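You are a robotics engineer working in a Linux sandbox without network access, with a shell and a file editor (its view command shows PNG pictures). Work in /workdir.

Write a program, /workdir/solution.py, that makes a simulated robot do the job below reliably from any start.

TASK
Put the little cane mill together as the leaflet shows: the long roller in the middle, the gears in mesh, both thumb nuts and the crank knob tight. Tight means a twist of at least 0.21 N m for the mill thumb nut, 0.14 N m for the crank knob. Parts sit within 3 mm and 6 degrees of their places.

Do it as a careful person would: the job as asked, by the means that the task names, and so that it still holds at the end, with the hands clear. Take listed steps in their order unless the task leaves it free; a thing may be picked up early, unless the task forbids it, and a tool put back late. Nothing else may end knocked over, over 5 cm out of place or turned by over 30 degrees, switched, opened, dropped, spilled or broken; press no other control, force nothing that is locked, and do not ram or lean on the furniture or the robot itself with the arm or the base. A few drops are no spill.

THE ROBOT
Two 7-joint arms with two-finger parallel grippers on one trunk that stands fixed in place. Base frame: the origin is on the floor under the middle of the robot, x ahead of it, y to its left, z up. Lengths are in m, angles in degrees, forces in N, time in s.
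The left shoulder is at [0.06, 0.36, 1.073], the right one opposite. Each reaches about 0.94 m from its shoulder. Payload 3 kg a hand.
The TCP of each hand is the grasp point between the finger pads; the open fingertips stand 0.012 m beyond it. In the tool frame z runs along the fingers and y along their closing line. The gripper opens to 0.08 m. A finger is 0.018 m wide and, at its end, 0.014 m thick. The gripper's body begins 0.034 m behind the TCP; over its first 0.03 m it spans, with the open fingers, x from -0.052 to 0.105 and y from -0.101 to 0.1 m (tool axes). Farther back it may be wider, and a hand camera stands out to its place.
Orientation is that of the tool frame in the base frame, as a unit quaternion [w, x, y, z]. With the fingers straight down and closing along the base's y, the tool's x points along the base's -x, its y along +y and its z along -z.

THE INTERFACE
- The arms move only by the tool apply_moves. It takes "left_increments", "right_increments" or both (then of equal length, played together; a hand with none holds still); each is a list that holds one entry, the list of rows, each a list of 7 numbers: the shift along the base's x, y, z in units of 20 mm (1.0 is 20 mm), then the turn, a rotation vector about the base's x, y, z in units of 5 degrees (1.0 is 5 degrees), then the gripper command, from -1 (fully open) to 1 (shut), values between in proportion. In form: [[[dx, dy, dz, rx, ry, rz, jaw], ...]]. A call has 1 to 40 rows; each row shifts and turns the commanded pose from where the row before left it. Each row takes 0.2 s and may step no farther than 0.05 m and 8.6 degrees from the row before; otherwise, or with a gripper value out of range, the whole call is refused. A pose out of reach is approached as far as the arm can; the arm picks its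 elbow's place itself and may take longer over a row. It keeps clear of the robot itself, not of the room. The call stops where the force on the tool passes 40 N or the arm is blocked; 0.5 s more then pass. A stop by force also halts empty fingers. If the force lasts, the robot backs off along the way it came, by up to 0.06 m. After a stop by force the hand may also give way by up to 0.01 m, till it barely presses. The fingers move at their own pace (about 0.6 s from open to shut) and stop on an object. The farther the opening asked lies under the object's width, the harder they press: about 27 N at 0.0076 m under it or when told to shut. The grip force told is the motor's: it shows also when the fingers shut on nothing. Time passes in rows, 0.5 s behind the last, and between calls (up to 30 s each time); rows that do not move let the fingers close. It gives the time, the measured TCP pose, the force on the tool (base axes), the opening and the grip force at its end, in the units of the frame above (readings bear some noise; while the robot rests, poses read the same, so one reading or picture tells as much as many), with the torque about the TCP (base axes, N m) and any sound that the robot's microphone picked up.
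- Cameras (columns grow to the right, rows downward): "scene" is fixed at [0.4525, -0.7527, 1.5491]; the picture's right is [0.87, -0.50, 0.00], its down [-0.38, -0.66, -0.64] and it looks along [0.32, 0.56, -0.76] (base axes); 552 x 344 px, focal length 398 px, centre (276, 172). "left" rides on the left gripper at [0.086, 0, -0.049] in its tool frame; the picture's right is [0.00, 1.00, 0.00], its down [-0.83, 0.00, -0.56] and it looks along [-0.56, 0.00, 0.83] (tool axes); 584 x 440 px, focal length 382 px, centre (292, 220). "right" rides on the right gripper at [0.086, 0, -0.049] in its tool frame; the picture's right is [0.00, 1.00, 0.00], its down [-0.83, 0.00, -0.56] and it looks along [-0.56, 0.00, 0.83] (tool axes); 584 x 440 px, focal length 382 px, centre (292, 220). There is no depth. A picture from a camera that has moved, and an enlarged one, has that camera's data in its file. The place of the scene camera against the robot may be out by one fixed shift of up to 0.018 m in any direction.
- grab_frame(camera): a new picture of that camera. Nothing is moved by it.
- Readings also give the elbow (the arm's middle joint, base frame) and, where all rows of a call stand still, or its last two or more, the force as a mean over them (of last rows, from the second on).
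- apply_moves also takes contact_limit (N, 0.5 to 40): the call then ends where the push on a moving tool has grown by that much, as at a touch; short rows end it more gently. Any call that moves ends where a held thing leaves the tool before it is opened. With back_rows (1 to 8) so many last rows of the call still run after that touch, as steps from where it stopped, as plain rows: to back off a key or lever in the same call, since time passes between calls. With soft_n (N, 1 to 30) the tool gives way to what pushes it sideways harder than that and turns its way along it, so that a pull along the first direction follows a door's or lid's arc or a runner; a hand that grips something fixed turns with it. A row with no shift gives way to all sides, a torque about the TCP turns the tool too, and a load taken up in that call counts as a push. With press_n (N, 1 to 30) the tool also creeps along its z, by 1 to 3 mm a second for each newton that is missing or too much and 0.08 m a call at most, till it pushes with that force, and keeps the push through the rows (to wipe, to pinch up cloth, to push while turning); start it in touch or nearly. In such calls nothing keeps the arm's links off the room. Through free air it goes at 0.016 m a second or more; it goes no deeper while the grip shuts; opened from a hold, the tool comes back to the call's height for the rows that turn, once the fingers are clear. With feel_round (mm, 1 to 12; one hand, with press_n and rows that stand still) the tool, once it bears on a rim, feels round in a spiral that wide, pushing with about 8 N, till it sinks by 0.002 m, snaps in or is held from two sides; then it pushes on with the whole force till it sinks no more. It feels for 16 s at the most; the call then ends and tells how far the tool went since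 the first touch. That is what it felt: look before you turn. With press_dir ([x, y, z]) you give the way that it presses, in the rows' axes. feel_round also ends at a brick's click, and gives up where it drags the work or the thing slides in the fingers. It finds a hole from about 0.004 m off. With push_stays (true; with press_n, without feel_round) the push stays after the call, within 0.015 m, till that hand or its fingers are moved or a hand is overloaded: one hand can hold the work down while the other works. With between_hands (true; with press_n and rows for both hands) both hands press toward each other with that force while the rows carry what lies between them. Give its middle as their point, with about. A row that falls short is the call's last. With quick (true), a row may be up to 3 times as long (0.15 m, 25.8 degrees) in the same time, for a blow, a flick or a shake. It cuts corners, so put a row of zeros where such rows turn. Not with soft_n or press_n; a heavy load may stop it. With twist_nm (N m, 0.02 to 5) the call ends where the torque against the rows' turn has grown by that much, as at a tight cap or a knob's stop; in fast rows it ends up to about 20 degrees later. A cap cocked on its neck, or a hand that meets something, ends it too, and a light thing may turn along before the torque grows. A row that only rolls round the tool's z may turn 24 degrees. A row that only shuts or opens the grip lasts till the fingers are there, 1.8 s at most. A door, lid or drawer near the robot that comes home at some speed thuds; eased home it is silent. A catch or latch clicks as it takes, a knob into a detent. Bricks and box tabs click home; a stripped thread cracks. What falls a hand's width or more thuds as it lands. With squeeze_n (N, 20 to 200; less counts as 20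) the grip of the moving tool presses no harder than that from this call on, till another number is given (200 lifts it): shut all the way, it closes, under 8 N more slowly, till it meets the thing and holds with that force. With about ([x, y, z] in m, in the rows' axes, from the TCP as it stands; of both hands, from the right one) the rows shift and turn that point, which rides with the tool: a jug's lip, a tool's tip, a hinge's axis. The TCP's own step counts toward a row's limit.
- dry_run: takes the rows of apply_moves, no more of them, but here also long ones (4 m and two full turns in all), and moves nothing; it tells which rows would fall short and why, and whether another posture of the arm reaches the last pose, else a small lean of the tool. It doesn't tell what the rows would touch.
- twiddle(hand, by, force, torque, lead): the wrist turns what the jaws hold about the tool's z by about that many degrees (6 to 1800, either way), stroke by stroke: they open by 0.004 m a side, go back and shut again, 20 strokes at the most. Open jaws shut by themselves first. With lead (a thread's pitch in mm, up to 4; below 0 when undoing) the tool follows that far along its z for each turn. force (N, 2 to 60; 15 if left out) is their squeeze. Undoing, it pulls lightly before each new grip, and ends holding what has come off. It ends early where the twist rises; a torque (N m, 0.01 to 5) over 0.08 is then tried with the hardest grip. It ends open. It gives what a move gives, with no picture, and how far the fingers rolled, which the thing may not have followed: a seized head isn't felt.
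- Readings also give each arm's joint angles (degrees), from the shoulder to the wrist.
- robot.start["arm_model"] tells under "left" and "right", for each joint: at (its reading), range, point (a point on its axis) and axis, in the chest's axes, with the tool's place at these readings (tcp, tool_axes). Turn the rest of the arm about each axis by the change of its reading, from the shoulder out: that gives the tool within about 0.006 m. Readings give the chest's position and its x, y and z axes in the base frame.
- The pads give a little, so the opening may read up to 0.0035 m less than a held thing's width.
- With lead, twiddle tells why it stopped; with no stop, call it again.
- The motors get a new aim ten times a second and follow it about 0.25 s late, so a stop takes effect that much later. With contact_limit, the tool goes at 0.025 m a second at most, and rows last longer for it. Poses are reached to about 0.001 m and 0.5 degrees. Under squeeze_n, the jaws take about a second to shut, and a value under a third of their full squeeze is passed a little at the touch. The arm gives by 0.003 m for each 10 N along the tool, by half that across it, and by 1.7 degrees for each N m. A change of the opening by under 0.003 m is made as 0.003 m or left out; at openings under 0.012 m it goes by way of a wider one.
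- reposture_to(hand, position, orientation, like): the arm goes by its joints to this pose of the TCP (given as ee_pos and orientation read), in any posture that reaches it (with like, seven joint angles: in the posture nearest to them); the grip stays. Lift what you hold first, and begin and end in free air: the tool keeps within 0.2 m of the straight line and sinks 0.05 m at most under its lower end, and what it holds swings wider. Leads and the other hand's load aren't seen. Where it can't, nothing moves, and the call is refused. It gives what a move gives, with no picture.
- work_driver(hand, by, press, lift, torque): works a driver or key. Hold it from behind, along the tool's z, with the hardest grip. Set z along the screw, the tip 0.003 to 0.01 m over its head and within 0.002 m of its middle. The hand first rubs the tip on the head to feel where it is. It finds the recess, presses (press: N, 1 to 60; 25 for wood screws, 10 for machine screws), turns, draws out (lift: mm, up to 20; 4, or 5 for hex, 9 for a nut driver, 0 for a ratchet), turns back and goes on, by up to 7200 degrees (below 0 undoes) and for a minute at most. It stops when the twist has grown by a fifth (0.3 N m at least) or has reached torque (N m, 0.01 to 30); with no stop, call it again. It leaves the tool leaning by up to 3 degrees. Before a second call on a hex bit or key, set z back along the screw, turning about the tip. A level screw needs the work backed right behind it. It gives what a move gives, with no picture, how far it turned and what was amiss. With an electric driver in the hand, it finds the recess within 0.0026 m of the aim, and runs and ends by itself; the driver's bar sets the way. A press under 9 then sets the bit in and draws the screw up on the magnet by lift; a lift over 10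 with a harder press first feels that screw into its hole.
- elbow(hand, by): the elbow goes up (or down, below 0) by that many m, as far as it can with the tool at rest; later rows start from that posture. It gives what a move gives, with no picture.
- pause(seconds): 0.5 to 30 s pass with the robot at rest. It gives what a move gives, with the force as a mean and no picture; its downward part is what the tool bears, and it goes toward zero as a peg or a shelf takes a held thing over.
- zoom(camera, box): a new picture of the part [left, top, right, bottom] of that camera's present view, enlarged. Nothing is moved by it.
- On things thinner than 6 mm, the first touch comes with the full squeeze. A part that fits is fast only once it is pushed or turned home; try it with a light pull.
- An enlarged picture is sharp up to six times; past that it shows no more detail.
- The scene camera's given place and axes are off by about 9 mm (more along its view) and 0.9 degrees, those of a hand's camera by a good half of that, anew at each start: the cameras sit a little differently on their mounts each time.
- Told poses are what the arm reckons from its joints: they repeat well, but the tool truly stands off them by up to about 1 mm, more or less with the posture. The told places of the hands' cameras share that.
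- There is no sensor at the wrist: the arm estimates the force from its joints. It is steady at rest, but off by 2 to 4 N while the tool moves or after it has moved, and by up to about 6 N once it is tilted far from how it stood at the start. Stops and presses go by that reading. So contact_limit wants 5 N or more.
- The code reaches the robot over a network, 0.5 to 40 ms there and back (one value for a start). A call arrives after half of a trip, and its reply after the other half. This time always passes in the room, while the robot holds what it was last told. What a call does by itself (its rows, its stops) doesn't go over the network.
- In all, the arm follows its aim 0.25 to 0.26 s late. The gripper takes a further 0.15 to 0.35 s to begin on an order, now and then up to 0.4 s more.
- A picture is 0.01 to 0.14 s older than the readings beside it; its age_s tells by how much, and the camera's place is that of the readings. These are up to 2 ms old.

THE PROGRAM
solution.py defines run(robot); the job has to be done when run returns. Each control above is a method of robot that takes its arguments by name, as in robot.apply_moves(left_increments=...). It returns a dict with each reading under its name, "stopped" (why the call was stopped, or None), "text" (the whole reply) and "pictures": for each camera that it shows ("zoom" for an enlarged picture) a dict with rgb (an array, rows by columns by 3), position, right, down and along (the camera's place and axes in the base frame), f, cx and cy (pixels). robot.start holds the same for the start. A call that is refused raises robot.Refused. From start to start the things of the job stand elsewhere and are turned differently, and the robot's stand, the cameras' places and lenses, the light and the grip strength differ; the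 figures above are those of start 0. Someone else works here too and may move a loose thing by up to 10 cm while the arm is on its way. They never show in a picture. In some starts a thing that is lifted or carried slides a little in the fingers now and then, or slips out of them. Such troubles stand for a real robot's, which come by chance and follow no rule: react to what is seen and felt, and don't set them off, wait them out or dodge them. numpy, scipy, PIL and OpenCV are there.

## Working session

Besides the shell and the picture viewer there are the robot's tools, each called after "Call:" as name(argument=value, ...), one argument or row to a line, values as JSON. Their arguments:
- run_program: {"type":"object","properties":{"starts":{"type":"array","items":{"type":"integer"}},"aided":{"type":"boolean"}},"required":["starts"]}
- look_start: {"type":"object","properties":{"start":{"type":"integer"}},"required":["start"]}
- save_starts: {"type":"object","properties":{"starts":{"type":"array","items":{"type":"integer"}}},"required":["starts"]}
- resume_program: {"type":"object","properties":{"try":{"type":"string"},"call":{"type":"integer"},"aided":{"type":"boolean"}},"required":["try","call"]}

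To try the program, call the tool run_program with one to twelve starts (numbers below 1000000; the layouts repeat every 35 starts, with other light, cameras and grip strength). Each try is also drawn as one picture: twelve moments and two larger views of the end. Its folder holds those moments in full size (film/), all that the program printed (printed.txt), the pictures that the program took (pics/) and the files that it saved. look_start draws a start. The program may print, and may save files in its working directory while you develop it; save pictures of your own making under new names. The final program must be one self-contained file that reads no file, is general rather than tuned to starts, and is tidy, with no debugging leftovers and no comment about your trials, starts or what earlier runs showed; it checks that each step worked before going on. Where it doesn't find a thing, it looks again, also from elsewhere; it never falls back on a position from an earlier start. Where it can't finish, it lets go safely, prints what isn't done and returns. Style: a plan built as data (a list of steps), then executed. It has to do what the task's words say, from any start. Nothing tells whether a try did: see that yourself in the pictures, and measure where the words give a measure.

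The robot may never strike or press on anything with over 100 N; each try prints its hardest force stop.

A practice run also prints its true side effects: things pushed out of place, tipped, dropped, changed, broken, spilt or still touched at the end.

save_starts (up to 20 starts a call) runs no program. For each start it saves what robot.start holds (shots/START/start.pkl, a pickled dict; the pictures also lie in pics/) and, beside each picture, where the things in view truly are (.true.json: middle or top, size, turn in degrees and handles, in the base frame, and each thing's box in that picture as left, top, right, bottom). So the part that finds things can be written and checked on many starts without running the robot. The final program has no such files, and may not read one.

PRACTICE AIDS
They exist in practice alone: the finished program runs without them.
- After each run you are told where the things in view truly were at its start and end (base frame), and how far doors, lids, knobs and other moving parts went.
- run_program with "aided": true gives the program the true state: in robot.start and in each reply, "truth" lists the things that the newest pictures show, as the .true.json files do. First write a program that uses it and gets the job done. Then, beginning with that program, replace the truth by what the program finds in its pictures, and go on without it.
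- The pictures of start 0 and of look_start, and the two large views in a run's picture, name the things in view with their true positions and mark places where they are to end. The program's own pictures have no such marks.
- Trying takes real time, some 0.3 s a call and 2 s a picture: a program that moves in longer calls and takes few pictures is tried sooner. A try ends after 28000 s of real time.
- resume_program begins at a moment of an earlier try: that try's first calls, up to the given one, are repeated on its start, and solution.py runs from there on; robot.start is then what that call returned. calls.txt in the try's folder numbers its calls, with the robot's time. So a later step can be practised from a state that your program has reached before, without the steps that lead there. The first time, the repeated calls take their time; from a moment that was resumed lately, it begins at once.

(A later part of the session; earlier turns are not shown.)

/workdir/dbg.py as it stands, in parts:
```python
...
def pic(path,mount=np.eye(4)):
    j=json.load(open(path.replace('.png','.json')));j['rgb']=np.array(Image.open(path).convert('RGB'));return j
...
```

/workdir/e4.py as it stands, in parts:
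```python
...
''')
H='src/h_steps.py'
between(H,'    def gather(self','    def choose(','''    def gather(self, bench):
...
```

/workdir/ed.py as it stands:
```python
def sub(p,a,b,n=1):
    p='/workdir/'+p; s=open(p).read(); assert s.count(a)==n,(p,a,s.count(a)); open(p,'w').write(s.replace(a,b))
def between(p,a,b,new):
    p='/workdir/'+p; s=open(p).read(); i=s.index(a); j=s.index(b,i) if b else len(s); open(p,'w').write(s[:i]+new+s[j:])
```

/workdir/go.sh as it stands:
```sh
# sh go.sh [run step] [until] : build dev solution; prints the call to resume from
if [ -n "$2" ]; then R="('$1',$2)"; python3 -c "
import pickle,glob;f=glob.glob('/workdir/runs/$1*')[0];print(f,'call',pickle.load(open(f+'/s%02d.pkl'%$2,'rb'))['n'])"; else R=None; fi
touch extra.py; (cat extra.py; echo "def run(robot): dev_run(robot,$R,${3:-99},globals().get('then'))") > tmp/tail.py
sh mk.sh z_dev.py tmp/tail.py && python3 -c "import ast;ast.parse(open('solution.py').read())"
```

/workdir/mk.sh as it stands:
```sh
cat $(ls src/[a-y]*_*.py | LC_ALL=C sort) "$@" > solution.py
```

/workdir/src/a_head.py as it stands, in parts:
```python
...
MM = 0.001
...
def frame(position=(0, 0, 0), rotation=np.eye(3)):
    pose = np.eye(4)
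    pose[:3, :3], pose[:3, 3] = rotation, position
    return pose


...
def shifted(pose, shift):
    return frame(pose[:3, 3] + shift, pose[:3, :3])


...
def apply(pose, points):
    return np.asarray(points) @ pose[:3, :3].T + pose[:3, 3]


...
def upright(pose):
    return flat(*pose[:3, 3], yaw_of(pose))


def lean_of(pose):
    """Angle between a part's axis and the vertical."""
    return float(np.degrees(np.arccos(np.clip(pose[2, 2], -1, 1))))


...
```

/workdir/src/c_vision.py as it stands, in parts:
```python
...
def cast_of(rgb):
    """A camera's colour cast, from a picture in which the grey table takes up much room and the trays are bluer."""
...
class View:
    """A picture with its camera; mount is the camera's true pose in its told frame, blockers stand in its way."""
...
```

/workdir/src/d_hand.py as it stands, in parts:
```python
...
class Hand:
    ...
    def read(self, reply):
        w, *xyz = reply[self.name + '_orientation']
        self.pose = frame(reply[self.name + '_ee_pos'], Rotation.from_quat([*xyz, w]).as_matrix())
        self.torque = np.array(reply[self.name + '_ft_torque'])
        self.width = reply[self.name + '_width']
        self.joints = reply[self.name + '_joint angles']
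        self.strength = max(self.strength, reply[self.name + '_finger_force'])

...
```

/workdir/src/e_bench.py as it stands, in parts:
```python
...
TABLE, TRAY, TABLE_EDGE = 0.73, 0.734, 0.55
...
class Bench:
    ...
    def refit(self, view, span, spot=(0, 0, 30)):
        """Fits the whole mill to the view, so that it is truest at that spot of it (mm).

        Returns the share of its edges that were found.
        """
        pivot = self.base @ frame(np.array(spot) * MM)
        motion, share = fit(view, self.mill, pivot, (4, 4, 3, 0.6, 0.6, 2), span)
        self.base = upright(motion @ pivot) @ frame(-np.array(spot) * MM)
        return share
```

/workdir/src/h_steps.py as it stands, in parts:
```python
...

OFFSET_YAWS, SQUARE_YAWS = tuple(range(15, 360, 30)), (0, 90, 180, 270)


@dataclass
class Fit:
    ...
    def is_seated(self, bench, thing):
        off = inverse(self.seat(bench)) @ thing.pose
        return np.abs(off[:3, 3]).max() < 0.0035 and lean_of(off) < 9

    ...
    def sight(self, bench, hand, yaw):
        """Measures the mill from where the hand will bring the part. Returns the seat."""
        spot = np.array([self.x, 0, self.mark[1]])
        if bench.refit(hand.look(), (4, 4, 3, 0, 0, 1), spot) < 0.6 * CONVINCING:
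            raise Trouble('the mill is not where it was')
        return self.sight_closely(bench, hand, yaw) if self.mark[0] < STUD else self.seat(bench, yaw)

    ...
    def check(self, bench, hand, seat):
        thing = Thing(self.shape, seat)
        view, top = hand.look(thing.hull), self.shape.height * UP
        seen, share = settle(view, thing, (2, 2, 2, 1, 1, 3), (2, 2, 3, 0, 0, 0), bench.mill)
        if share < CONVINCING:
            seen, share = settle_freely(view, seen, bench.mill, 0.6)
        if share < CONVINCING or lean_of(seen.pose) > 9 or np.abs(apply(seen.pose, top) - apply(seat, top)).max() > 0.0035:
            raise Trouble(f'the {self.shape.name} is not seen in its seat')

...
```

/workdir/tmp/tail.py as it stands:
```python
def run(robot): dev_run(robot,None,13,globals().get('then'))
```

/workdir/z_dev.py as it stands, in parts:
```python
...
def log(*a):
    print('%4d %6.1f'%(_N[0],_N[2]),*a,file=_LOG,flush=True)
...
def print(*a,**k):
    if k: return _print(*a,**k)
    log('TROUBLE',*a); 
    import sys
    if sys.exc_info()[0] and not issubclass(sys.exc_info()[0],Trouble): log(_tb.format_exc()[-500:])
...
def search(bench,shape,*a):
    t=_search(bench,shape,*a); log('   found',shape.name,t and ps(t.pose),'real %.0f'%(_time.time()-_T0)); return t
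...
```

Call:
run_program(
  starts=[69,71,75],
)

```text
start 69: the program ran to its end; ended at 505 s after 399 calls; force stops 0; side effects: none; picture: runs/068_start69/film.png
truly, at the start (base frame, m): cane mill base middle [0.734, 0.01, 0.799], turned 22.0 degrees; mill bush middle [0.778, 0.38, 0.743], turned -92.0 degrees; mill bush middle [0.718, 0.382, 0.743], turned -92.0 degrees; short mill roller middle [0.858, 0.378, 0.797], turned -92.0 degrees; mill gear middle [0.648, 0.384, 0.741], turned -92.0 degrees; mill bush middle [0.804, 0.336, 0.743], turned -177.0 degrees; mill bush middle [0.71, 0.33, 0.743], turned 80.0 degrees; long mill roller middle [0.853, 0.208, 0.81], turned -92.0 degrees; mill gear middle [0.646, 0.299, 0.741], turned -92.0 degrees; mill bush middle [0.756, 0.209, 0.743], turned 7.0 degrees; mill bush middle [0.713, 0.212, 0.743], turned -92.0 degrees; short mill roller middle [0.856, 0.293, 0.797], turned -92.0 degrees; mill gear middle [0.643, 0.214, 0.741], turned -92.0 degrees; mill spacer middle [0.855, -0.335, 0.78], turned -89.0 degrees; mill spacer middle [0.857, -0.395, 0.78], turned -89.0 degrees; mill top plate middle [0.728, -0.293, 0.747], turned -89.0 degrees
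truly, at the end (base frame, m): cane mill base middle [0.677, -0.052, 0.799], turned -12.0 degrees; mill bush middle [0.718, 0.382, 0.743], turned -92.0 degrees; short mill roller middle [0.72, -0.054, 0.813], turned -118.0 degrees; mill gear middle [0.648, 0.384, 0.741], turned -92.0 degrees; mill bush middle [0.68, -0.043, 0.759], turned 155.0 degrees; mill bush middle [0.71, 0.329, 0.743], turned 80.0 degrees; long mill roller middle [0.68, -0.043, 0.826], turned 166.0 degrees; mill gear middle [0.646, 0.299, 0.741], turned -92.0 degrees; mill bush middle [0.713, 0.212, 0.743], turned -92.0 degrees; short mill roller middle [0.637, -0.034, 0.813], turned -118.0 degrees; mill gear middle [0.643, 0.214, 0.741], turned -92.0 degrees; mill spacer middle [0.776, -0.065, 0.794], turned -70.0 degrees; mill spacer middle [0.581, -0.022, 0.794], turned -52.0 degrees; mill top plate middle [0.679, -0.044, 0.845], turned -13.0 degrees; mill crank middle [0.793, -0.228, 0.766], turned -89.0 degrees; mill thumb nut middle [0.641, -0.209, 0.741], turned -89.0 degrees

start 71: the program ran to its end; ended at 669 s after 487 calls; force stops 0; side effects: none; picture: runs/068_start71/film.png
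truly, at the start (base frame, m): cane mill base middle [0.797, -0.098, 0.799], turned -169.0 degrees; mill bush middle [0.796, 0.276, 0.743], turned -84.0 degrees; mill bush middle [0.736, 0.27, 0.743], turned -84.0 degrees; short mill roller middle [0.876, 0.283, 0.797], turned -84.0 degrees; mill gear middle [0.667, 0.263, 0.741], turned -84.0 degrees; mill bush middle [0.815, 0.227, 0.743], turned 77.0 degrees; mill bush middle [0.757, 0.173, 0.743], turned -9.0 degrees; long mill roller middle [0.892, 0.114, 0.81], turned -84.0 degrees; mill gear middle [0.675, 0.179, 0.741], turned -84.0 degrees; mill bush middle [0.81, 0.123, 0.743], turned 109.0 degrees; mill bush middle [0.753, 0.101, 0.743], turned -84.0 degrees; short mill roller middle [0.884, 0.199, 0.797], turned -84.0 degrees; mill gear middle [0.683, 0.094, 0.741], turned -84.0 degrees; mill spacer middle [0.886, -0.406, 0.78], turned -77.0 degrees; mill spacer middle [0.9, -0.465, 0.78], turned -77.0 degrees; mill top plate middle [0.752, -0.391, 0.747], turned -77.0 degrees
truly, at the end (base frame, m): cane mill base middle [0.681, -0.039, 0.799], turned 169.0 degrees; mill bush middle [0.796, 0.276, 0.743], turned -84.0 degrees; mill bush middle [0.637, -0.04, 0.759], turned -113.0 degrees; short mill roller middle [0.72, -0.056, 0.813], turned -117.0 degrees; mill gear middle [0.667, 0.263, 0.741], turned -84.0 degrees; mill bush middle [0.68, -0.047, 0.759], turned 93.0 degrees; long mill roller middle [0.68, -0.047, 0.826], turned 168.0 degrees; mill gear middle [0.675, 0.179, 0.741], turned -84.0 degrees; mill bush middle [0.85, 0.163, 0.743], turned 101.0 degrees; mill bush middle [0.753, 0.101, 0.743], turned -84.0 degrees; short mill roller middle [0.637, -0.039, 0.813], turned -116.0 degrees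; mill gear middle [0.683, 0.094, 0.741], turned -84.0 degrees; mill spacer middle [0.777, -0.068, 0.794], turned -56.0 degrees; mill spacer middle [0.582, -0.028, 0.794], turned -41.0 degrees; mill top plate middle [0.679, -0.048, 0.845], turned -11.0 degrees; mill crank middle [0.803, -0.314, 0.766], turned -77.0 degrees

start 75: the program ran to its end; ended at 551 s after 413 calls; force stops 0; side effects: none; picture: runs/068_start75/film.png
truly, at the start (base frame, m): cane mill base middle [0.821, -0.142, 0.799], turned -93.0 degrees; mill bush middle [0.78, 0.235, 0.743], turned -90.0 degrees; mill bush middle [0.72, 0.235, 0.743], turned -90.0 degrees; short mill roller middle [0.86, 0.235, 0.797], turned -90.0 degrees; mill gear middle [0.65, 0.235, 0.741], turned -90.0 degrees; mill bush middle [0.807, 0.163, 0.743], turned 14.0 degrees; mill bush middle [0.727, 0.173, 0.743], turned 33.0 degrees; long mill roller middle [0.86, 0.065, 0.81], turned -90.0 degrees; mill gear middle [0.65, 0.15, 0.741], turned -90.0 degrees; mill bush middle [0.781, 0.086, 0.743], turned -55.0 degrees; mill bush middle [0.72, 0.065, 0.743], turned -90.0 degrees; short mill roller middle [0.86, 0.15, 0.797], turned -90.0 degrees; mill gear middle [0.65, 0.065, 0.741], turned -90.0 degrees; mill spacer middle [0.878, -0.469, 0.78], turned -86.0 degrees; mill spacer middle [0.882, -0.529, 0.78], turned -86.0 degrees; mill top plate middle [0.749, -0.432, 0.747], turned -86.0 degrees
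truly, at the end (base frame, m): cane mill base middle [0.661, -0.115, 0.799], turned -131.0 degrees; mill bush middle [0.667, -0.121, 0.759], turned -73.0 degrees; short mill roller middle [0.64, -0.153, 0.813], turned -146.0 degrees; mill gear middle [0.65, 0.235, 0.741], turned -90.0 degrees; mill bush middle [0.807, 0.163, 0.743], turned 14.0 degrees; mill bush middle [0.727, 0.173, 0.743], turned 33.0 degrees; long mill roller middle [0.667, -0.12, 0.826], turned -131.0 degrees; mill gear middle [0.65, 0.15, 0.741], turned -90.0 degrees; mill bush middle [0.781, 0.086, 0.743], turned -55.0 degrees; short mill roller middle [0.694, -0.089, 0.813], turned -116.0 degrees; mill gear middle [0.65, 0.065, 0.741], turned -90.0 degrees; mill spacer middle [0.603, -0.197, 0.794], turned -60.0 degrees; mill spacer middle [0.732, -0.045, 0.794], turned -57.0 degrees; mill top plate middle [0.668, -0.12, 0.845], turned 50.0 degrees; mill crank middle [0.812, -0.365, 0.766], turned -86.0 degrees; mill thumb nut middle [0.658, -0.353, 0.741], turned -86.0 degrees
```

```bash
cd /workdir && cat runs/068_start{69,71,75}/printed.txt | cut -c1-170 | grep -v "^step\|^[0-9]* step" | tail -30; tail -42 runs/068_start69/log.txt | cut -c1-190
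```

```text
 289  354.5    fit refit base 0.57 d [-0.3 -0.1 -0.6] [-0.   0.4  0.1] [679.7 -44.1 730.2 y167.5 l0.4]
 290  354.5    fit sight_closely bush 0.95 d [-0.1 -0.4  0. ] [-0. -0.  0.] [679.5 -44.4 750.4 y-27.4 l0.0]
 295  360.7    fit <genexpr> long roller 0.83 d [-2.5  0.4  2.6] [ 0.  -0.   0.1] [854.6 207.8 735.7 y-1.2 l0.0]
 295  360.7    fit settle_freely long roller 0.84 d [-0.1 -0.1 -0.3] [0.5 0.  0.2] [855.2 208.0 735.9 y-1.4 l0.5]
 295  360.7    fit settle_freely long roller 0.84 d [-0. -0.  0.] [-0.  0.  0.] [855.2 208.0 735.9 y-1.4 l0.5]
 300  366.1    grip w 9.5 F 41 [854.6 207.7 859.3 y-1 t18] J 5 54 8 72 -15 36 19
 306  378.6    fit gauge long roller 0.84 d [-0.9 -0.3  0.7] [-0.1 -0.5  0.9] [679.5 -45.0 779.8 y-101.7 l0.5]
 306  378.6    fit gauge long roller 0.84 d [-0.9 -0.3  0.7] [-0.1 -0.5  0.9] [679.5 -45.0 779.8 y-101.7 l0.5]
 306  378.6    in hand [12.5 -0.2 35.8] w 9.5
 310  385.1    lower short 0.1 dxy [ 0.2 -0.2] dF [-0.4  1.   2.6] [679.7 -45.5 875.4 y-104 t18]
 313  388.0    fit check long roller 0.78 d [-0.2  0.4 -0.7] [ 0.1 -0.4 -0.6] [679.9 -44.9 751.7 y-103.3 l0.4]
 313  388.0 STEP 10 fit the spacer at -100 mm, 18 mm up real 220
 319  399.0    fit refit base 0.84 d [ 0.1 -0.2 -1.1] [-0.2  0.   0.4] [679.4 -44.0 729.1 y167.9 l0.2]
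 320  399.0    fit sight_closely base 0.95 d [ 0.1 -0.2 -0. ] [ 0. -0.  0.] [679.4 -44.6 729.3 y167.9 l0.0]
 324  403.8    fit <genexpr> spacer 0.94 d [0.1 0.1 0.5] [ 0. -0. -0.] [855.6 -335.3 734.2 y-1.3 l0.0]
 329  408.6    grip w 19.8 F 40 [856.2 -335.4 828.1 y-1 t10] J 2 58 -1 67 0 45 3
 335  415.1    fit gauge spacer 0.91 d [ 0.1 -0.3 -0.2] [ 0.  -0.1  0. ] [776.9 -65.5 876.6 y18.2 l0.4]
 335  415.1    fit gauge spacer 0.91 d [ 0.1 -0.3 -0.2] [ 0.  -0.1  0. ] [776.9 -65.5 876.6 y18.2 l0.4]
 335  415.1    in hand [ 0.9 -0.1  2. ] w 19.8
 339  426.1    lower short 0.7 dxy [-0.2 -0.3] dF [-0.7 -0.3  1.9] [777.4 -65.5 842.1 y18 t9]
 342  428.7    fit check spacer 0.95 d [-0.8  0.3 -0.1] [0.  0.1 0. ] [776.2 -65.4 747.1 y17.6 l0.1]
 342  428.7 STEP 11 fit the spacer at +100 mm, 18 mm up real 239
 347  434.8    fit refit base 0.58 d [ 0.5 -3.   0.1] [-0.4  0.1 -1. ] [679.3 -42.4 729.4 y166.9 l0.4]
 348  434.8    fit sight_closely base 0.97 d [ 1.4  0.9 -0. ] [ 0.  0. -0.] [679.1 -44.8 728.8 y166.9 l0.0]
 352  440.7    fit <genexpr> spacer 0.93 d [0.1 0.2 0.7] [ 0. -0. -0.] [857.0 -395.2 734.1 y-4.6 l0.0]
 356  445.1    grip w 19.4 F 41 [856.7 -394.7 827.9 y-5 t10] J -1 59 -3 66 3 46 1
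 362  452.4    fit gauge spacer 0.93 d [-0.5  0.7 -0.4] [-0.4  0.   0. ] [581.8 -21.9 875.9 y31.7 l0.2]
 362  452.4    fit gauge spacer 0.93 d [-0.5  0.7 -0.4] [-0.4  0.   0. ] [581.8 -21.9 875.9 y31.7 l0.2]
 362  452.4    in hand [0.5 0.2 2.1] w 19.4
 366  463.6    lower short 1.1 dxy [-0.4 -0. ] dF [-0.6 -2.4  3.8] [581.6 -22.3 842.0 y32 t10]
 369  466.5    fit check spacer 0.91 d [-0.5 -0.   1.1] [-0.  -0.1  0. ] [581.4 -22.4 747.9 y31.9 l0.1]
 369  466.5 STEP 12 fit the top plate at +0 mm, 110 mm up real 257
 373  470.5    fit refit base 0.58 d [-1.9 -0.2 -0.4] [ 0.1 -0.3 -0. ] [680.1 -43.5 728.9 y166.9 l0.3]
 378  476.6    fit <genexpr> top plate 0.91 d [-0.1  0.2  0.2] [ 0.  0. -0.] [728.0 -292.7 741.7 y-89.0 l0.0]
 382  481.5    grip w 39.9 F 41 [728.5 -325.1 755.0 y-89 t0] J 14 49 -12 96 15 37 83
 388  488.6    fit gauge top plate 0.93 d [ 0.2  0.  -0.1] [-0.2  0.2  0. ] [681.5 -43.7 909.7 y-13.1 l0.5]
 388  488.6    fit gauge top plate 0.93 d [ 0.2  0.  -0.1] [-0.2  0.2  0. ] [681.5 -43.7 909.7 y-13.1 l0.5]
 388  488.6    in hand [32.2 -0.   3.2] w 39.9
 393  497.4    lower short 9.8 dxy [-0.8  0.6] dF [-1.5  0.7  1.2] [711.4 -50.3 862.0 y-13 t0]
 396  502.4    lower short 4.9 dxy [-0.8  0.7] dF [-1.4  0.9  2.8] [711.4 -50.2 857.1 y-13 t0]
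 399  505.0    fit check top plate 0.96 d [-2.1 -1.2  1.4] [0.3 0.5 0.2] [678.5 -44.1 840.2 y-12.6 l0.6]
 399  505.0 END real 279
```

```bash
cd /workdir && cat runs/068_start{69,71,75}/printed.txt | cut -c1-170 | tail; grep -c . runs/068_start71/log.txt; grep -i "trouble\|setback\|!!" runs/068_start7[15]/log.txt | head; grep -n "^def fit" -A62 src/c_vision.py; python - <<'E'
import glob,re,numpy as np
rows=[]
for f in glob.glob('/workdir/runs/0[56][09]_start*/log.txt'):
    step=0
    for l in open(f):
        m=re.search(r'STEP (\d+)',l)
        if m: step=int(m[1])
        m=re.search(r'fit refit \w+ ([\d.]+) d \[(.*?)\] \[.*?\] \[\S+ \S+ (\S+) y',l)
        if m: rows.append((step,float(m[1]),float(m[3]),int(f.split('start')[1][:2].strip('/'))))
a=np.array(rows)
for s in np.unique(a[:,0]):
    b=a[(a[:,0]==s)&(a[:,1]>.36)]
    if len(b): print(int(s),len(b),np.percentile(b[:,1],[0,10,50]).round(2),np.percentile(b[:,2],[0,10,50,90,100]).round(1))
E
```

```text
147
runs/068_start71/log.txt: 196  249.7 TROUBLE fit the bush at +0 mm, 20 mm up: the bush is no longer where it was
196:def fit(view, things, pivot, slack, span=(0,) * 6, others=(), grain=0.6, earlier=()):
197-    """Moves the things as one body till their edges lie on the picture's, and on those of any earlier views.
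198-
199-    slack is how far the body may be expected to be off and span how far it is searched for, both as
200-    three shifts (mm) and three turns (degrees) in the pivot's frame. Returns the motion and the share
201-    of the edges that were found.
202-    """
203-    def edges_after(one, step):
204-        motion = nudges(pivot, step)[0]
205-        edges = one.visible([Thing(t.shape, motion @ t.pose) for t in things], others)
206-        return carried(inverse(motion), edges)
207-
208-    def pixels_at(one, edges, steps):
209-        moves = nudges(pivot, steps)
210-        return one.project(edges[:, :3] @ moves[:, :3, :3].transpose(0, 2, 1) + moves[:, None, :3, 3])
211-
212-    step, slack = np.zeros(6), np.maximum(in_si(slack), 1e-7)
213-    edges = edges_after(view, step)
214-    if any(span) and len(edges) >= 15:
215-        step = sweep(view, edges, pivot, in_si(span), grain * MM)
216-    for in_pixels, in_mm in ((1.5, 0.6), (1.0, 0.3), (0.7, 0.13)):
217-        probes = []
218-        for one in (*earlier, view):
219-            edges = edges_after(one, step)
220-            if len(edges) < 15:
221-                return np.eye(4), 0.0
222-            spread = max(in_pixels, in_mm * MM * one.scale(edges[:, :3]))
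223-            probes.append((one, edges, spread, one.crossings(carried(nudges(pivot, step)[0], edges), 3 * spread)))
224-        for _ in range(6):
225-            stiffness, pull = np.eye(6), -step / slack
226-            for one, edges, spread, (start, normals, offsets, strengths) in probes:
227-                places = ((pixels_at(one, edges, np.vstack([step, step + 1e-6 * np.eye(6)])) - start) * normals).sum(2)
228-                seen, weights = pick_crossings(offsets, strengths, places[0], spread)
229-                slopes = (places[1:] - places[0]).T / 1e-6 * slack
230-                weights = weights / spread ** 2 * min(1.0, 150 / len(edges))
231-                stiffness += slopes.T @ (slopes * weights[:, None])
232-                pull += slopes.T @ (weights * (seen - places[0]))
233-            step = step + slack * np.linalg.solve(stiffness, pull)
234-    motion = nudges(pivot, step)[0]
235-    return motion, float(view.bears_out(carried(motion, edges)).mean())
236-
237-
238-def settle(view, thing, slack, span=(0,) * 6, others=(), grain=0.6):
239-    """fit for one part, about the middle of its top: the part as seen and the share of edges found."""
240-    pivot = thing.pose @ frame(thing.shape.height * UP)
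241-    motion, share = fit(view, [thing], pivot, slack, span, others, grain)
242-    return Thing(thing.shape, motion @ thing.pose), share
243-
244-
245-def settle_alike(view, thing, slack, span=(0,) * 6, others=()):
246-    """settle for a part that may have been taken for one of its lookalikes."""
247-    return max((settle(view, Thing(thing.shape, thing.pose @ flat(0, 0, 0, yaw)), slack, span, others)
248-                for yaw in thing.shape.lookalikes), key=lambda pair: pair[1])
249-
250-
251-def settle_turned(view, thing, slack, others, spacing):
252-    """settle for a part whose turn about its axis is not known."""
253-    seeds = [Thing(thing.shape, thing.pose @ flat(0, 0, 0, yaw)) for yaw in np.arange(0, thing.shape.period, spacing)]
254-    return max((settle(view, seed, slack, (1.5, 1.5, 0, 0, 0, spacing / 2), others, 0.4) for seed in seeds),
255-               key=lambda pair: pair[1])
256-
257-
258-def candidates(view, shape, level, most=8, cell=0.8 * MM):
2 59 [0.86 0.9  0.93] [728.1 728.8 729.6 730.4 731.5]
4 25 [0.84 0.86 0.92] [728.7 729.1 730.  730.6 731.2]
5 28 [0.73 0.79 0.84] [728.6 729.3 730.2 730.7 730.9]
6 26 [0.69 0.74 0.8 ] [729.  729.2 730.  730.8 731. ]
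7 24 [0.7  0.73 0.76] [727.2 729.4 730.2 731.  731.4]
8 26 [0.59 0.66 0.74] [728.4 729.2 730.4 731.7 732.1]
9 24 [0.53 0.57 0.65] [729.  729.9 730.5 731.4 732.1]
10 24 [0.61 0.7  0.8 ] [727.4 727.8 729.7 730.8 731.9]
11 25 [0.55 0.63 0.72] [726.8 727.5 729.  730.  730.7]
12 24 [0.48 0.6  0.65] [727.7 728.3 729.2 730.2 731.4]
13 24 [0.54 0.58 0.67] [728.2 729.  729.8 730.4 730.5]
14 24 [0.57 0.63 0.71] [728.6 728.8 730.  730.6 731.5]
15 26 [0.62 0.65 0.7 ] [728.8 729.  729.9 731.  731.8]
16 24 [0.55 0.66 0.71] [728.7 728.9 729.6 730.4 731.3]
18 26 [0.54 0.61 0.68] [728.6 728.8 729.6 730.  730.8]
20 25 [0.53 0.58 0.65] [728.9 729.2 730.  730.9 731.4]
21 27 [0.55 0.58 0.68] [728.9 729.2 730.1 731.3 732.2]
22 27 [0.6  0.6  0.68] [728.8 729.1 730.  730.8 731.2]
23 27 [0.6  0.64 0.71] [728.6 728.9 729.8 730.2 730.5]
24 25 [0.51 0.6  0.65] [728.7 728.9 729.8 730.4 731.4]
```

```bash
cd /workdir && python - <<'E'
from ed import sub
sub('src/e_bench.py','''        self.base = upright(motion @ pivot) @ frame(-np.array(spot) * MM)
        return share
''','''        base, sight = upright(motion @ pivot) @ frame(-np.array(spot) * MM), pivot[:3, 3] - view.eye
        self.base = shifted(base, (np.clip(base[2, 3], TABLE - 0.0015, TABLE + 0.0015) - base[2, 3]) * sight / sight[2])
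        return share
''')
sub('src/e_bench.py','''        """Fits the whole mill to the view, so that it is truest at that spot of it (mm).
''','''        """Fits the whole mill to the view, so that it stays on the table and is truest at that spot of it (mm).
''')
sub('src/h_steps.py','''OFFSET_YAWS, SQUARE_YAWS = tuple(range(15, 360, 30)), (0, 90, 180, 270)
''','''OFFSET_YAWS, SQUARE_YAWS = tuple(range(15, 360, 30)), (0, 90, 180, 270)
SEATED = (0.005, 0.005, 0.0035)  # how far off a seated part may appear; one that has missed its seat stands high
''')
sub('src/h_steps.py','''np.abs(off[:3, 3]).max() < 0.0035 and lean_of(off) < 9''','''(np.abs(off[:3, 3]) < SEATED).all() and lean_of(off) < 9''')
sub('src/h_steps.py','''np.abs(apply(seen.pose, top) - apply(seat, top)).max() > 0.0035:''','''(np.abs(apply(seen.pose, top) - apply(seat, top)) > SEATED).any():''')
E
grep -n "refit(" src/*.py; sed -n 215,400p src/h_steps.py
```

```text
src/e_bench.py:244:            share = self.refit(view, (4, 4, 0, 0, 0, 2))
src/e_bench.py:250:    def refit(self, view, span, spot=(0, 0, 30)):
src/f_tow.py:114:    if bench.refit(hand.look(), (5, 5, 0, 0, 0, 3)) < CONVINCING or np.linalg.norm(stud() - before) > 0.012:
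src/h_steps.py:121:        if bench.refit(hand.look(), (4, 4, 3, 0, 0, 1), spot) < 0.6 * CONVINCING:
        miss, entry = self.miss(bench, seat), GEAR.height + 0.001
        for away, extra in ((1, 0), (0, 0), (1.6, 0), (0.7, 3), (0.7, -3), (1.4, 5), (1.4, -5)):
            aside = shifted(seat, away * MM * bench.base[:3, 0])
            beyond, wanted = (aside @ flat(0, 0, entry, yaw) @ inverse(hand.held.pose)
                              for yaw in (miss + extra + np.clip(miss, -5, 5), miss + extra))
            hand.go(frame((*hand.aim[:2, 3], wanted[2, 3]), hand.aim[:3, :3]), beyond, wanted, pace=0.004, spin=3)
            if abs(lower(hand, seat, entry)) < 0.0045:
                return True
        raise Trouble('the gear does not go into mesh')

    def insert(self, bench, hand, seat):
        if not (self.mesh(bench, hand, seat) if self.partners(bench) else super().insert(bench, hand, seat)):
            return False
        if self.x < PITCH:
            hand.go(shifted(hand.pose, np.array([0, 0, 0.3 * MM]) - 1.5 * MM * bench.base[:3, 0]), pace=0.001)
        bench.correct(self.receiver(bench), hand.load)
        return True


@dataclass
class Tighten:
    """The part that rests on its thread is screwed down to its level (mm) with that pitch, and tightened (N m)."""
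    hand: str
    shape: Shape
    x: float
    level: float
    pitch: float
    twist: float
    lift = 3.5

    @property
    def name(self):
        return f'tighten the {self.shape.name} at {self.x:+} mm'

    @property
    def opening(self):
        return GRIPS[self.shape].width * MM + 0.008

    def grip_point(self, place, level):
        return np.array([*place[:2], TABLE + level + (GRIPS[self.shape].tips + 12) * MM])

    def locate(self, bench, hand, yaw):
        """Looks at the part from just above. Returns where it is to be gripped once it is down, and how far that is."""
        part = bench.fitted_at([self.shape], self.x)
        thing = bench.placed(part)
        hand.jaws(self.opening)
        bench.travel(hand, frame(self.grip_point(thing.pose[:3, 3], part.pose[2, 3] + 0.03), tool_axes(yaw)), margin=0.008)
        seen, share = settle(hand.look(thing.hull), thing, (1.5, 1.5, 3, 0, 0, 0), (4, 4, 9, 0, 0, 0), grain=0.4)
        if share < CONVINCING:
            raise Trouble(f'the {self.shape.name} is not on its thread')
        part.pose[2, 3] = max(seen.pose[2, 3] - TABLE, self.level * MM)
        return self.grip_point(seen.pose[:3, 3], self.level * MM), seen.pose[2, 3] - TABLE - self.level * MM

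    def free_yaw(self, bench, hand):
        """The yaw about which the hand has most room to turn at the part."""
        spot = self.grip_point(apply(bench.base, [self.x * MM, 0, 0]), self.level * MM)
        obstacles = nearby(bench.obstacles(), frame(spot))
        obstacles = obstacles[obstacles[:, 2] > spot[2] + 0.01]
        middle = hand.middle_yaw(frame(spot, FINGERS_DOWN))
        return max(middle + np.arange(-90, 91, 10), key=lambda yaw: -abs(yaw - middle) * 1e-5 + min(
            clearance(frame(spot, tool_axes(yaw + extra)), None, obstacles) for extra in range(-30, 31, 10)))

    def run_down(self, bench, hand):
        """Spins the part with a light grip till it sinks no more, held high so that the hand clears its neighbours."""
        before = np.inf
        for _ in range(9):
            spot, height = self.locate(bench, hand, self.free_yaw(bench, hand))
            if height < 0.002 and before - height < 0.0005:
                return
            hand.home_in(frame(spot + (max(height, 0) + self.lift * MM) * UP, hand.aim[:3, :3]), pace=0.008)
            stopped = hand.twiddle(np.clip((height / MM + 1) / self.pitch * 360, 400, 900), self.pitch)
            hand.rise(0.02)
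            if stopped and height < 0.004:
                return
            before = height
        raise Trouble(f'the {self.shape.name} does not run down its thread')

    def stroke(self, hand, spot, start, end, spin):
        """Grips the part hard at one yaw, turns it to the other and lets go. Returns the twist that it bore there."""
        if hand.roll_to(start):
            raise Trouble(f'the hand met something beside the {self.shape.name}')
        hand.home_in(frame(spot, tool_axes(start)), pace=0.008)
        hand.jaws(0)
        if hand.width < self.opening - 0.014:
            raise Trouble(f'the fingers did not close on the {self.shape.name}')
        hand.roll_to(end, spin)
        loaded = hand.torque[2]
        hand.jaws(self.opening)
        return loaded - hand.torque[2]

    def pull_tight(self, hand, spot, yaw):
        """Strokes so short that the pads' give bounds the twist, six to a rib of the knurling.

        The twist peaks once a rib and one reading may be well off, so the best two in a row count, as a mean over
        the ribs. Returns False if the part still runs free.
        """
        twists = []
        for rib in range(5):
            for end in yaw + np.arange(8, -22, -5):
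                length = 4 + 48 * self.twist * min(1.0, 25 / hand.strength) ** 0.5
                twists.append(self.stroke(hand, spot, end + length, end, spin=2))
            if np.mean(twists[-6:]) < 0.04:
                return False
            around = np.reshape(twists, (-1, 6))[-3:].mean(0)
            peak = (around + np.roll(around, 1)).max() / 2
            if rib and peak > self.twist * (1.6, 1.3, 1.0, 0.85)[rib - 1]:
                return True
        raise Trouble(f'the {self.shape.name} does not get tight')

    def tighten(self, bench, hand):
        yaw = self.free_yaw(bench, hand)
        tight = self.pull_tight(hand, self.locate(bench, hand, yaw)[0], yaw)
        hand.rise(0.05)
        return tight

    def __call__(self, bench):
        hand = bench.hands[self.hand]
        for _ in range(4):
            self.run_down(bench, hand)
            if self.tighten(bench, hand):
                return
        raise Trouble(f'the {self.shape.name} does not come to bear')


@dataclass
class TightenOnCrank(Tighten):
    """The crank would turn along, so it is brought round to that heading, where the other hand stands in its way."""
    heading: float = 120
    lift = 1

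    def see_crank(self, bench, hand):
        part = bench.fitted_at([CRANK], 0)
        crank = bench.placed(part)
        view = bench.view_of(hand, crank.pose[:3, 3], 0.3)
        seen, share = settle_turned(view, crank, (2, 2, 1, 0, 0, 4), bench.rest_of_mill(part), 8)
        if share < 0.8 * CONVINCING:
            raise Trouble('the crank is not to be seen')
        bench.correct(part, seen)
        return seen.pose

    def bring_round(self, bench, hand):
        """Turns the crank by its knob till it points near the heading. Returns its pose."""
        for _ in range(12):
            crank = self.see_crank(bench, hand)
            ahead = (yaw_of(crank) - self.heading + 25) % 360 - 25
            if ahead < 25:
                return crank
            yaw = self.free_yaw(bench, hand)
            spot, _ = self.locate(bench, hand, yaw)
            for _ in range(2):
                self.stroke(hand, spot, yaw + ahead / 4, yaw - ahead / 4, spin=8)
            hand.rise(0.05)
        raise Trouble('the crank does not come round')

    def tighten(self, bench, hand):
        helper = bench.other(hand)
        crank = self.bring_round(bench, hand)
        spot, _ = self.locate(bench, hand, yaw_of(crank))
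        stop = frame(apply(crank, np.array([74, 0, 45]) * MM), tool_axes(yaw_of(crank) - 180, 55))
        before = stop @ frame(-0.09 * UP)
        helper.jaws(0.036)
        helper.move(before)
        if helper.go(stop, pace=0.005, contact_limit=8):
            raise Trouble("the fingers met the crank's handle")
        tight = self.pull_tight(hand, spot, hand.swing_and_yaw(hand.aim)[1])
        helper.jaws(0.05)
        helper.move(before, pace=0.015)
        hand.rise(0.05)
        return tight
```

Call:
save_starts(
  starts=[5001,5002,5003,5004,5005,5006,5007,5008,5009,5010,5011,5012,5013,5014,5015,5016,5017,5018,5019,5020],
)

```text
shots/5001: start.pkl, pics/000_scene.true.json, pics/000_right.true.json, pics/000_left.true.json
shots/5002: start.pkl, pics/000_scene.true.json, pics/000_right.true.json, pics/000_left.true.json
shots/5003: start.pkl, pics/000_scene.true.json, pics/000_right.true.json, pics/000_left.true.json
shots/5004: start.pkl, pics/000_scene.true.json, pics/000_right.true.json, pics/000_left.true.json
shots/5005: start.pkl, pics/000_scene.true.json, pics/000_right.true.json, pics/000_left.true.json
shots/5006: start.pkl, pics/000_scene.true.json, pics/000_right.true.json, pics/000_left.true.json
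shots/5007: start.pkl, pics/000_scene.true.json, pics/000_right.true.json, pics/000_left.true.json
shots/5008: start.pkl, pics/000_scene.true.json, pics/000_right.true.json, pics/000_left.true.json
shots/5009: start.pkl, pics/000_scene.true.json, pics/000_right.true.json, pics/000_left.true.json
shots/5010: start.pkl, pics/000_scene.true.json, pics/000_right.true.json, pics/000_left.true.json
shots/5011: start.pkl, pics/000_scene.true.json, pics/000_right.true.json, pics/000_left.true.json
shots/5012: start.pkl, pics/000_scene.true.json, pics/000_right.true.json, pics/000_left.true.json
shots/5013: start.pkl, pics/000_scene.true.json, pics/000_right.true.json, pics/000_left.true.json
shots/5014: start.pkl, pics/000_scene.true.json, pics/000_right.true.json, pics/000_left.true.json
shots/5015: start.pkl, pics/000_scene.true.json, pics/000_right.true.json, pics/000_left.true.json
shots/5016: start.pkl, pics/000_scene.true.json, pics/000_right.true.json, pics/000_left.true.json
shots/5017: start.pkl, pics/000_scene.true.json, pics/000_right.true.json, pics/000_left.true.json
shots/5018: start.pkl, pics/000_scene.true.json, pics/000_right.true.json, pics/000_left.true.json
shots/5019: start.pkl, pics/000_scene.true.json, pics/000_right.true.json, pics/000_left.true.json
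shots/5020: start.pkl, pics/000_scene.true.json, pics/000_right.true.json, pics/000_left.true.json
```

Call:
save_starts(
  starts=[5021,5022,5023,5024,5025,5026,5027,5028,5029,5030,5031,5032,5033,5034,5035,5036,5037,5038,5039,5040],
)

```text
shots/5021: start.pkl, pics/000_scene.true.json, pics/000_right.true.json, pics/000_left.true.json
shots/5022: start.pkl, pics/000_scene.true.json, pics/000_right.true.json, pics/000_left.true.json
shots/5023: start.pkl, pics/000_scene.true.json, pics/000_right.true.json, pics/000_left.true.json
shots/5024: start.pkl, pics/000_scene.true.json, pics/000_right.true.json, pics/000_left.true.json
shots/5025: start.pkl, pics/000_scene.true.json, pics/000_right.true.json, pics/000_left.true.json
shots/5026: start.pkl, pics/000_scene.true.json, pics/000_right.true.json, pics/000_left.true.json
shots/5027: start.pkl, pics/000_scene.true.json, pics/000_right.true.json, pics/000_left.true.json
shots/5028: start.pkl, pics/000_scene.true.json, pics/000_right.true.json, pics/000_left.true.json
shots/5029: start.pkl, pics/000_scene.true.json, pics/000_right.true.json, pics/000_left.true.json
shots/5030: start.pkl, pics/000_scene.true.json, pics/000_right.true.json, pics/000_left.true.json
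shots/5031: start.pkl, pics/000_scene.true.json, pics/000_right.true.json, pics/000_left.true.json
shots/5032: start.pkl, pics/000_scene.true.json, pics/000_right.true.json, pics/000_left.true.json
shots/5033: start.pkl, pics/000_scene.true.json, pics/000_right.true.json, pics/000_left.true.json
shots/5034: start.pkl, pics/000_scene.true.json, pics/000_right.true.json, pics/000_left.true.json
shots/5035: start.pkl, pics/000_scene.true.json, pics/000_right.true.json, pics/000_left.true.json
shots/5036: start.pkl, pics/000_scene.true.json, pics/000_right.true.json, pics/000_left.true.json
shots/5037: start.pkl, pics/000_scene.true.json, pics/000_right.true.json, pics/000_left.true.json
shots/5038: start.pkl, pics/000_scene.true.json, pics/000_right.true.json, pics/000_left.true.json
shots/5039: start.pkl, pics/000_scene.true.json, pics/000_right.true.json, pics/000_left.true.json
shots/5040: start.pkl, pics/000_scene.true.json, pics/000_right.true.json, pics/000_left.true.json
```

Call:
save_starts(
  starts=[5041,5042,5043,5044,5045,5046,5047,5048,5049,5050,5051,5052,5053,5054,5055,5056,5057,5058,5059,5060],
)

```text
shots/5041: start.pkl, pics/000_scene.true.json, pics/000_right.true.json, pics/000_left.true.json
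shots/5042: start.pkl, pics/000_scene.true.json, pics/000_right.true.json, pics/000_left.true.json
shots/5043: start.pkl, pics/000_scene.true.json, pics/000_right.true.json, pics/000_left.true.json
shots/5044: start.pkl, pics/000_scene.true.json, pics/000_right.true.json, pics/000_left.true.json
shots/5045: start.pkl, pics/000_scene.true.json, pics/000_right.true.json, pics/000_left.true.json
shots/5046: start.pkl, pics/000_scene.true.json, pics/000_right.true.json, pics/000_left.true.json
shots/5047: start.pkl, pics/000_scene.true.json, pics/000_right.true.json, pics/000_left.true.json
shots/5048: start.pkl, pics/000_scene.true.json, pics/000_right.true.json, pics/000_left.true.json
shots/5049: start.pkl, pics/000_scene.true.json, pics/000_right.true.json, pics/000_left.true.json
shots/5050: start.pkl, pics/000_scene.true.json, pics/000_right.true.json, pics/000_left.true.json
shots/5051: start.pkl, pics/000_scene.true.json, pics/000_right.true.json, pics/000_left.true.json
shots/5052: start.pkl, pics/000_scene.true.json, pics/000_right.true.json, pics/000_left.true.json
shots/5053: start.pkl, pics/000_scene.true.json, pics/000_right.true.json, pics/000_left.true.json
shots/5054: start.pkl, pics/000_scene.true.json, pics/000_right.true.json, pics/000_left.true.json
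shots/5055: start.pkl, pics/000_scene.true.json, pics/000_right.true.json, pics/000_left.true.json
shots/5056: start.pkl, pics/000_scene.true.json, pics/000_right.true.json, pics/000_left.true.json
shots/5057: start.pkl, pics/000_scene.true.json, pics/000_right.true.json, pics/000_left.true.json
shots/5058: start.pkl, pics/000_scene.true.json, pics/000_right.true.json, pics/000_left.true.json
shots/5059: start.pkl, pics/000_scene.true.json, pics/000_right.true.json, pics/000_left.true.json
shots/5060: start.pkl, pics/000_scene.true.json, pics/000_right.true.json, pics/000_left.true.json
```

Call:
save_starts(
  starts=[5061,5062,5063,5064,5065,5066,5067,5068,5069,5070,5071,5072,5073,5074,5075,5076,5077,5078,5079,5080],
)

```text
shots/5061: start.pkl, pics/000_scene.true.json, pics/000_right.true.json, pics/000_left.true.json
shots/5062: start.pkl, pics/000_scene.true.json, pics/000_right.true.json, pics/000_left.true.json
shots/5063: start.pkl, pics/000_scene.true.json, pics/000_right.true.json, pics/000_left.true.json
shots/5064: start.pkl, pics/000_scene.true.json, pics/000_right.true.json, pics/000_left.true.json
shots/5065: start.pkl, pics/000_scene.true.json, pics/000_right.true.json, pics/000_left.true.json
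shots/5066: start.pkl, pics/000_scene.true.json, pics/000_right.true.json, pics/000_left.true.json
shots/5067: start.pkl, pics/000_scene.true.json, pics/000_right.true.json, pics/000_left.true.json
shots/5068: start.pkl, pics/000_scene.true.json, pics/000_right.true.json, pics/000_left.true.json
shots/5069: start.pkl, pics/000_scene.true.json, pics/000_right.true.json, pics/000_left.true.json
shots/5070: start.pkl, pics/000_scene.true.json, pics/000_right.true.json, pics/000_left.true.json
shots/5071: start.pkl, pics/000_scene.true.json, pics/000_right.true.json, pics/000_left.true.json
shots/5072: start.pkl, pics/000_scene.true.json, pics/000_right.true.json, pics/000_left.true.json
shots/5073: start.pkl, pics/000_scene.true.json, pics/000_right.true.json, pics/000_left.true.json
shots/5074: start.pkl, pics/000_scene.true.json, pics/000_right.true.json, pics/000_left.true.json
shots/5075: start.pkl, pics/000_scene.true.json, pics/000_right.true.json, pics/000_left.true.json
shots/5076: start.pkl, pics/000_scene.true.json, pics/000_right.true.json, pics/000_left.true.json
shots/5077: start.pkl, pics/000_scene.true.json, pics/000_right.true.json, pics/000_left.true.json
shots/5078: start.pkl, pics/000_scene.true.json, pics/000_right.true.json, pics/000_left.true.json
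shots/5079: start.pkl, pics/000_scene.true.json, pics/000_right.true.json, pics/000_left.true.json
shots/5080: start.pkl, pics/000_scene.true.json, pics/000_right.true.json, pics/000_left.true.json
```

Call:
save_starts(
  starts=[5081,5082,5083,5084,5085,5086,5087,5088,5089,5090,5091,5092,5093,5094,5095,5096,5097,5098,5099,5100],
)

```text
shots/5081: start.pkl, pics/000_scene.true.json, pics/000_right.true.json, pics/000_left.true.json
shots/5082: start.pkl, pics/000_scene.true.json, pics/000_right.true.json, pics/000_left.true.json
shots/5083: start.pkl, pics/000_scene.true.json, pics/000_right.true.json, pics/000_left.true.json
shots/5084: start.pkl, pics/000_scene.true.json, pics/000_right.true.json, pics/000_left.true.json
shots/5085: start.pkl, pics/000_scene.true.json, pics/000_right.true.json, pics/000_left.true.json
shots/5086: start.pkl, pics/000_scene.true.json, pics/000_right.true.json, pics/000_left.true.json
shots/5087: start.pkl, pics/000_scene.true.json, pics/000_right.true.json, pics/000_left.true.json
shots/5088: start.pkl, pics/000_scene.true.json, pics/000_right.true.json, pics/000_left.true.json
shots/5089: start.pkl, pics/000_scene.true.json, pics/000_right.true.json, pics/000_left.true.json
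shots/5090: start.pkl, pics/000_scene.true.json, pics/000_right.true.json, pics/000_left.true.json
shots/5091: start.pkl, pics/000_scene.true.json, pics/000_right.true.json, pics/000_left.true.json
shots/5092: start.pkl, pics/000_scene.true.json, pics/000_right.true.json, pics/000_left.true.json
shots/5093: start.pkl, pics/000_scene.true.json, pics/000_right.true.json, pics/000_left.true.json
shots/5094: start.pkl, pics/000_scene.true.json, pics/000_right.true.json, pics/000_left.true.json
shots/5095: start.pkl, pics/000_scene.true.json, pics/000_right.true.json, pics/000_left.true.json
shots/5096: start.pkl, pics/000_scene.true.json, pics/000_right.true.json, pics/000_left.true.json
shots/5097: start.pkl, pics/000_scene.true.json, pics/000_right.true.json, pics/000_left.true.json
shots/5098: start.pkl, pics/000_scene.true.json, pics/000_right.true.json, pics/000_left.true.json
shots/5099: start.pkl, pics/000_scene.true.json, pics/000_right.true.json, pics/000_left.true.json
shots/5100: start.pkl, pics/000_scene.true.json, pics/000_right.true.json, pics/000_left.true.json
```

```bash
cd /workdir && cat > ex1.py <<'E'
exec(open('dbg.py').read())
rows=[]
def stats(s,folder,side):
    j=pic(f'{folder}/000_{side}.png'); rgb=j['rgb']; c=cast_of(rgb); v=View(j)
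    g=cv2.cvtColor(rgb,cv2.COLOR_RGB2GRAY).astype(np.float32)
    gr=np.hypot(cv2.Sobel(g,-1,1,0),cv2.Sobel(g,-1,0,1)); g2=cv2.GaussianBlur(g,(0,0),1.5); gr2=np.hypot(cv2.Sobel(g2,-1,1,0),cv2.Sobel(g2,-1,0,1))
    k=gr2>np.percentile(gr2,98.5)
    return [s,side=='right',np.log(c[0]/c[2]),np.log(c[0]*c[2]),np.median(g),(rgb.max(2)>250).mean(),v.grain*1e3,(gr[k]/gr2[k]).mean(),j['f']]
for s in range(5001,5101):
    for side in ('left','right'): rows.append(stats(s,f'shots/{s}/pics',side))
done={}
for f in glob.glob('runs/0[56]*_start*'):
    if os.path.basename(f)[:3] in ('059','060','067'): done[int(f.split('start')[1])]=f
old=np.array([stats(s,f+'/pics',side) for s,f in done.items() for side in ('left','right')],float)
a=np.array(rows,float)
np.set_printoptions(precision=3)
for k,name in enumerate('warm magenta bright clipped grain sharp f'.split()):
    k+=2; o=np.argsort(a[:,k])
    f=lambda i:'%d%s %.3g'%(a[i,0],'LR'[int(a[i,1])],a[i,k])
    print(name,'tested',old[:,k].min().round(3),old[:,k].max().round(3),'| low',[f(i) for i in o[:3]],'high',[f(i) for i in o[-3:]])
E
python ex1.py
```

```text
warm tested -0.147 0.393 | low ['5006R -0.244', '5008R -0.185', '5006L -0.179'] high ['5050L 0.187', '5046L 0.206', '5082R 0.227']
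magenta tested -0.088 0.075 | low ['5059L -0.0802', '5039R -0.0723', '5061L -0.0721'] high ['5054L 0.0666', '5074R 0.0731', '5020R 0.0845']
bright tested 86.0 153.0 | low ['5030R 80', '5027L 82', '5019R 83'] high ['5089R 138', '5058R 140', '5052R 150']
clipped tested 0.0 0.057 | low ['5001L 0', '5003R 0', '5004R 0'] high ['5050R 0.0339', '5089R 0.0468', '5052R 0.0564']
grain tested 2.412 5.457 | low ['5003L 2.64', '5009L 2.65', '5091L 2.69'] high ['5099L 5.61', '5009R 5.75', '5037R 5.87']
sharp tested 1.481 2.042 | low ['5072R 1.44', '5061R 1.49', '5049R 1.49'] high ['5051L 2.02', '5005R 2.04', '5049L 2.09']
f tested 382.3 382.3 | low ['5001L 382', '5001R 382', '5002L 382'] high ['5099R 382', '5100L 382', '5100R 382']
```

```bash
cd /workdir && sh go.sh
```

```text
(no output)
```

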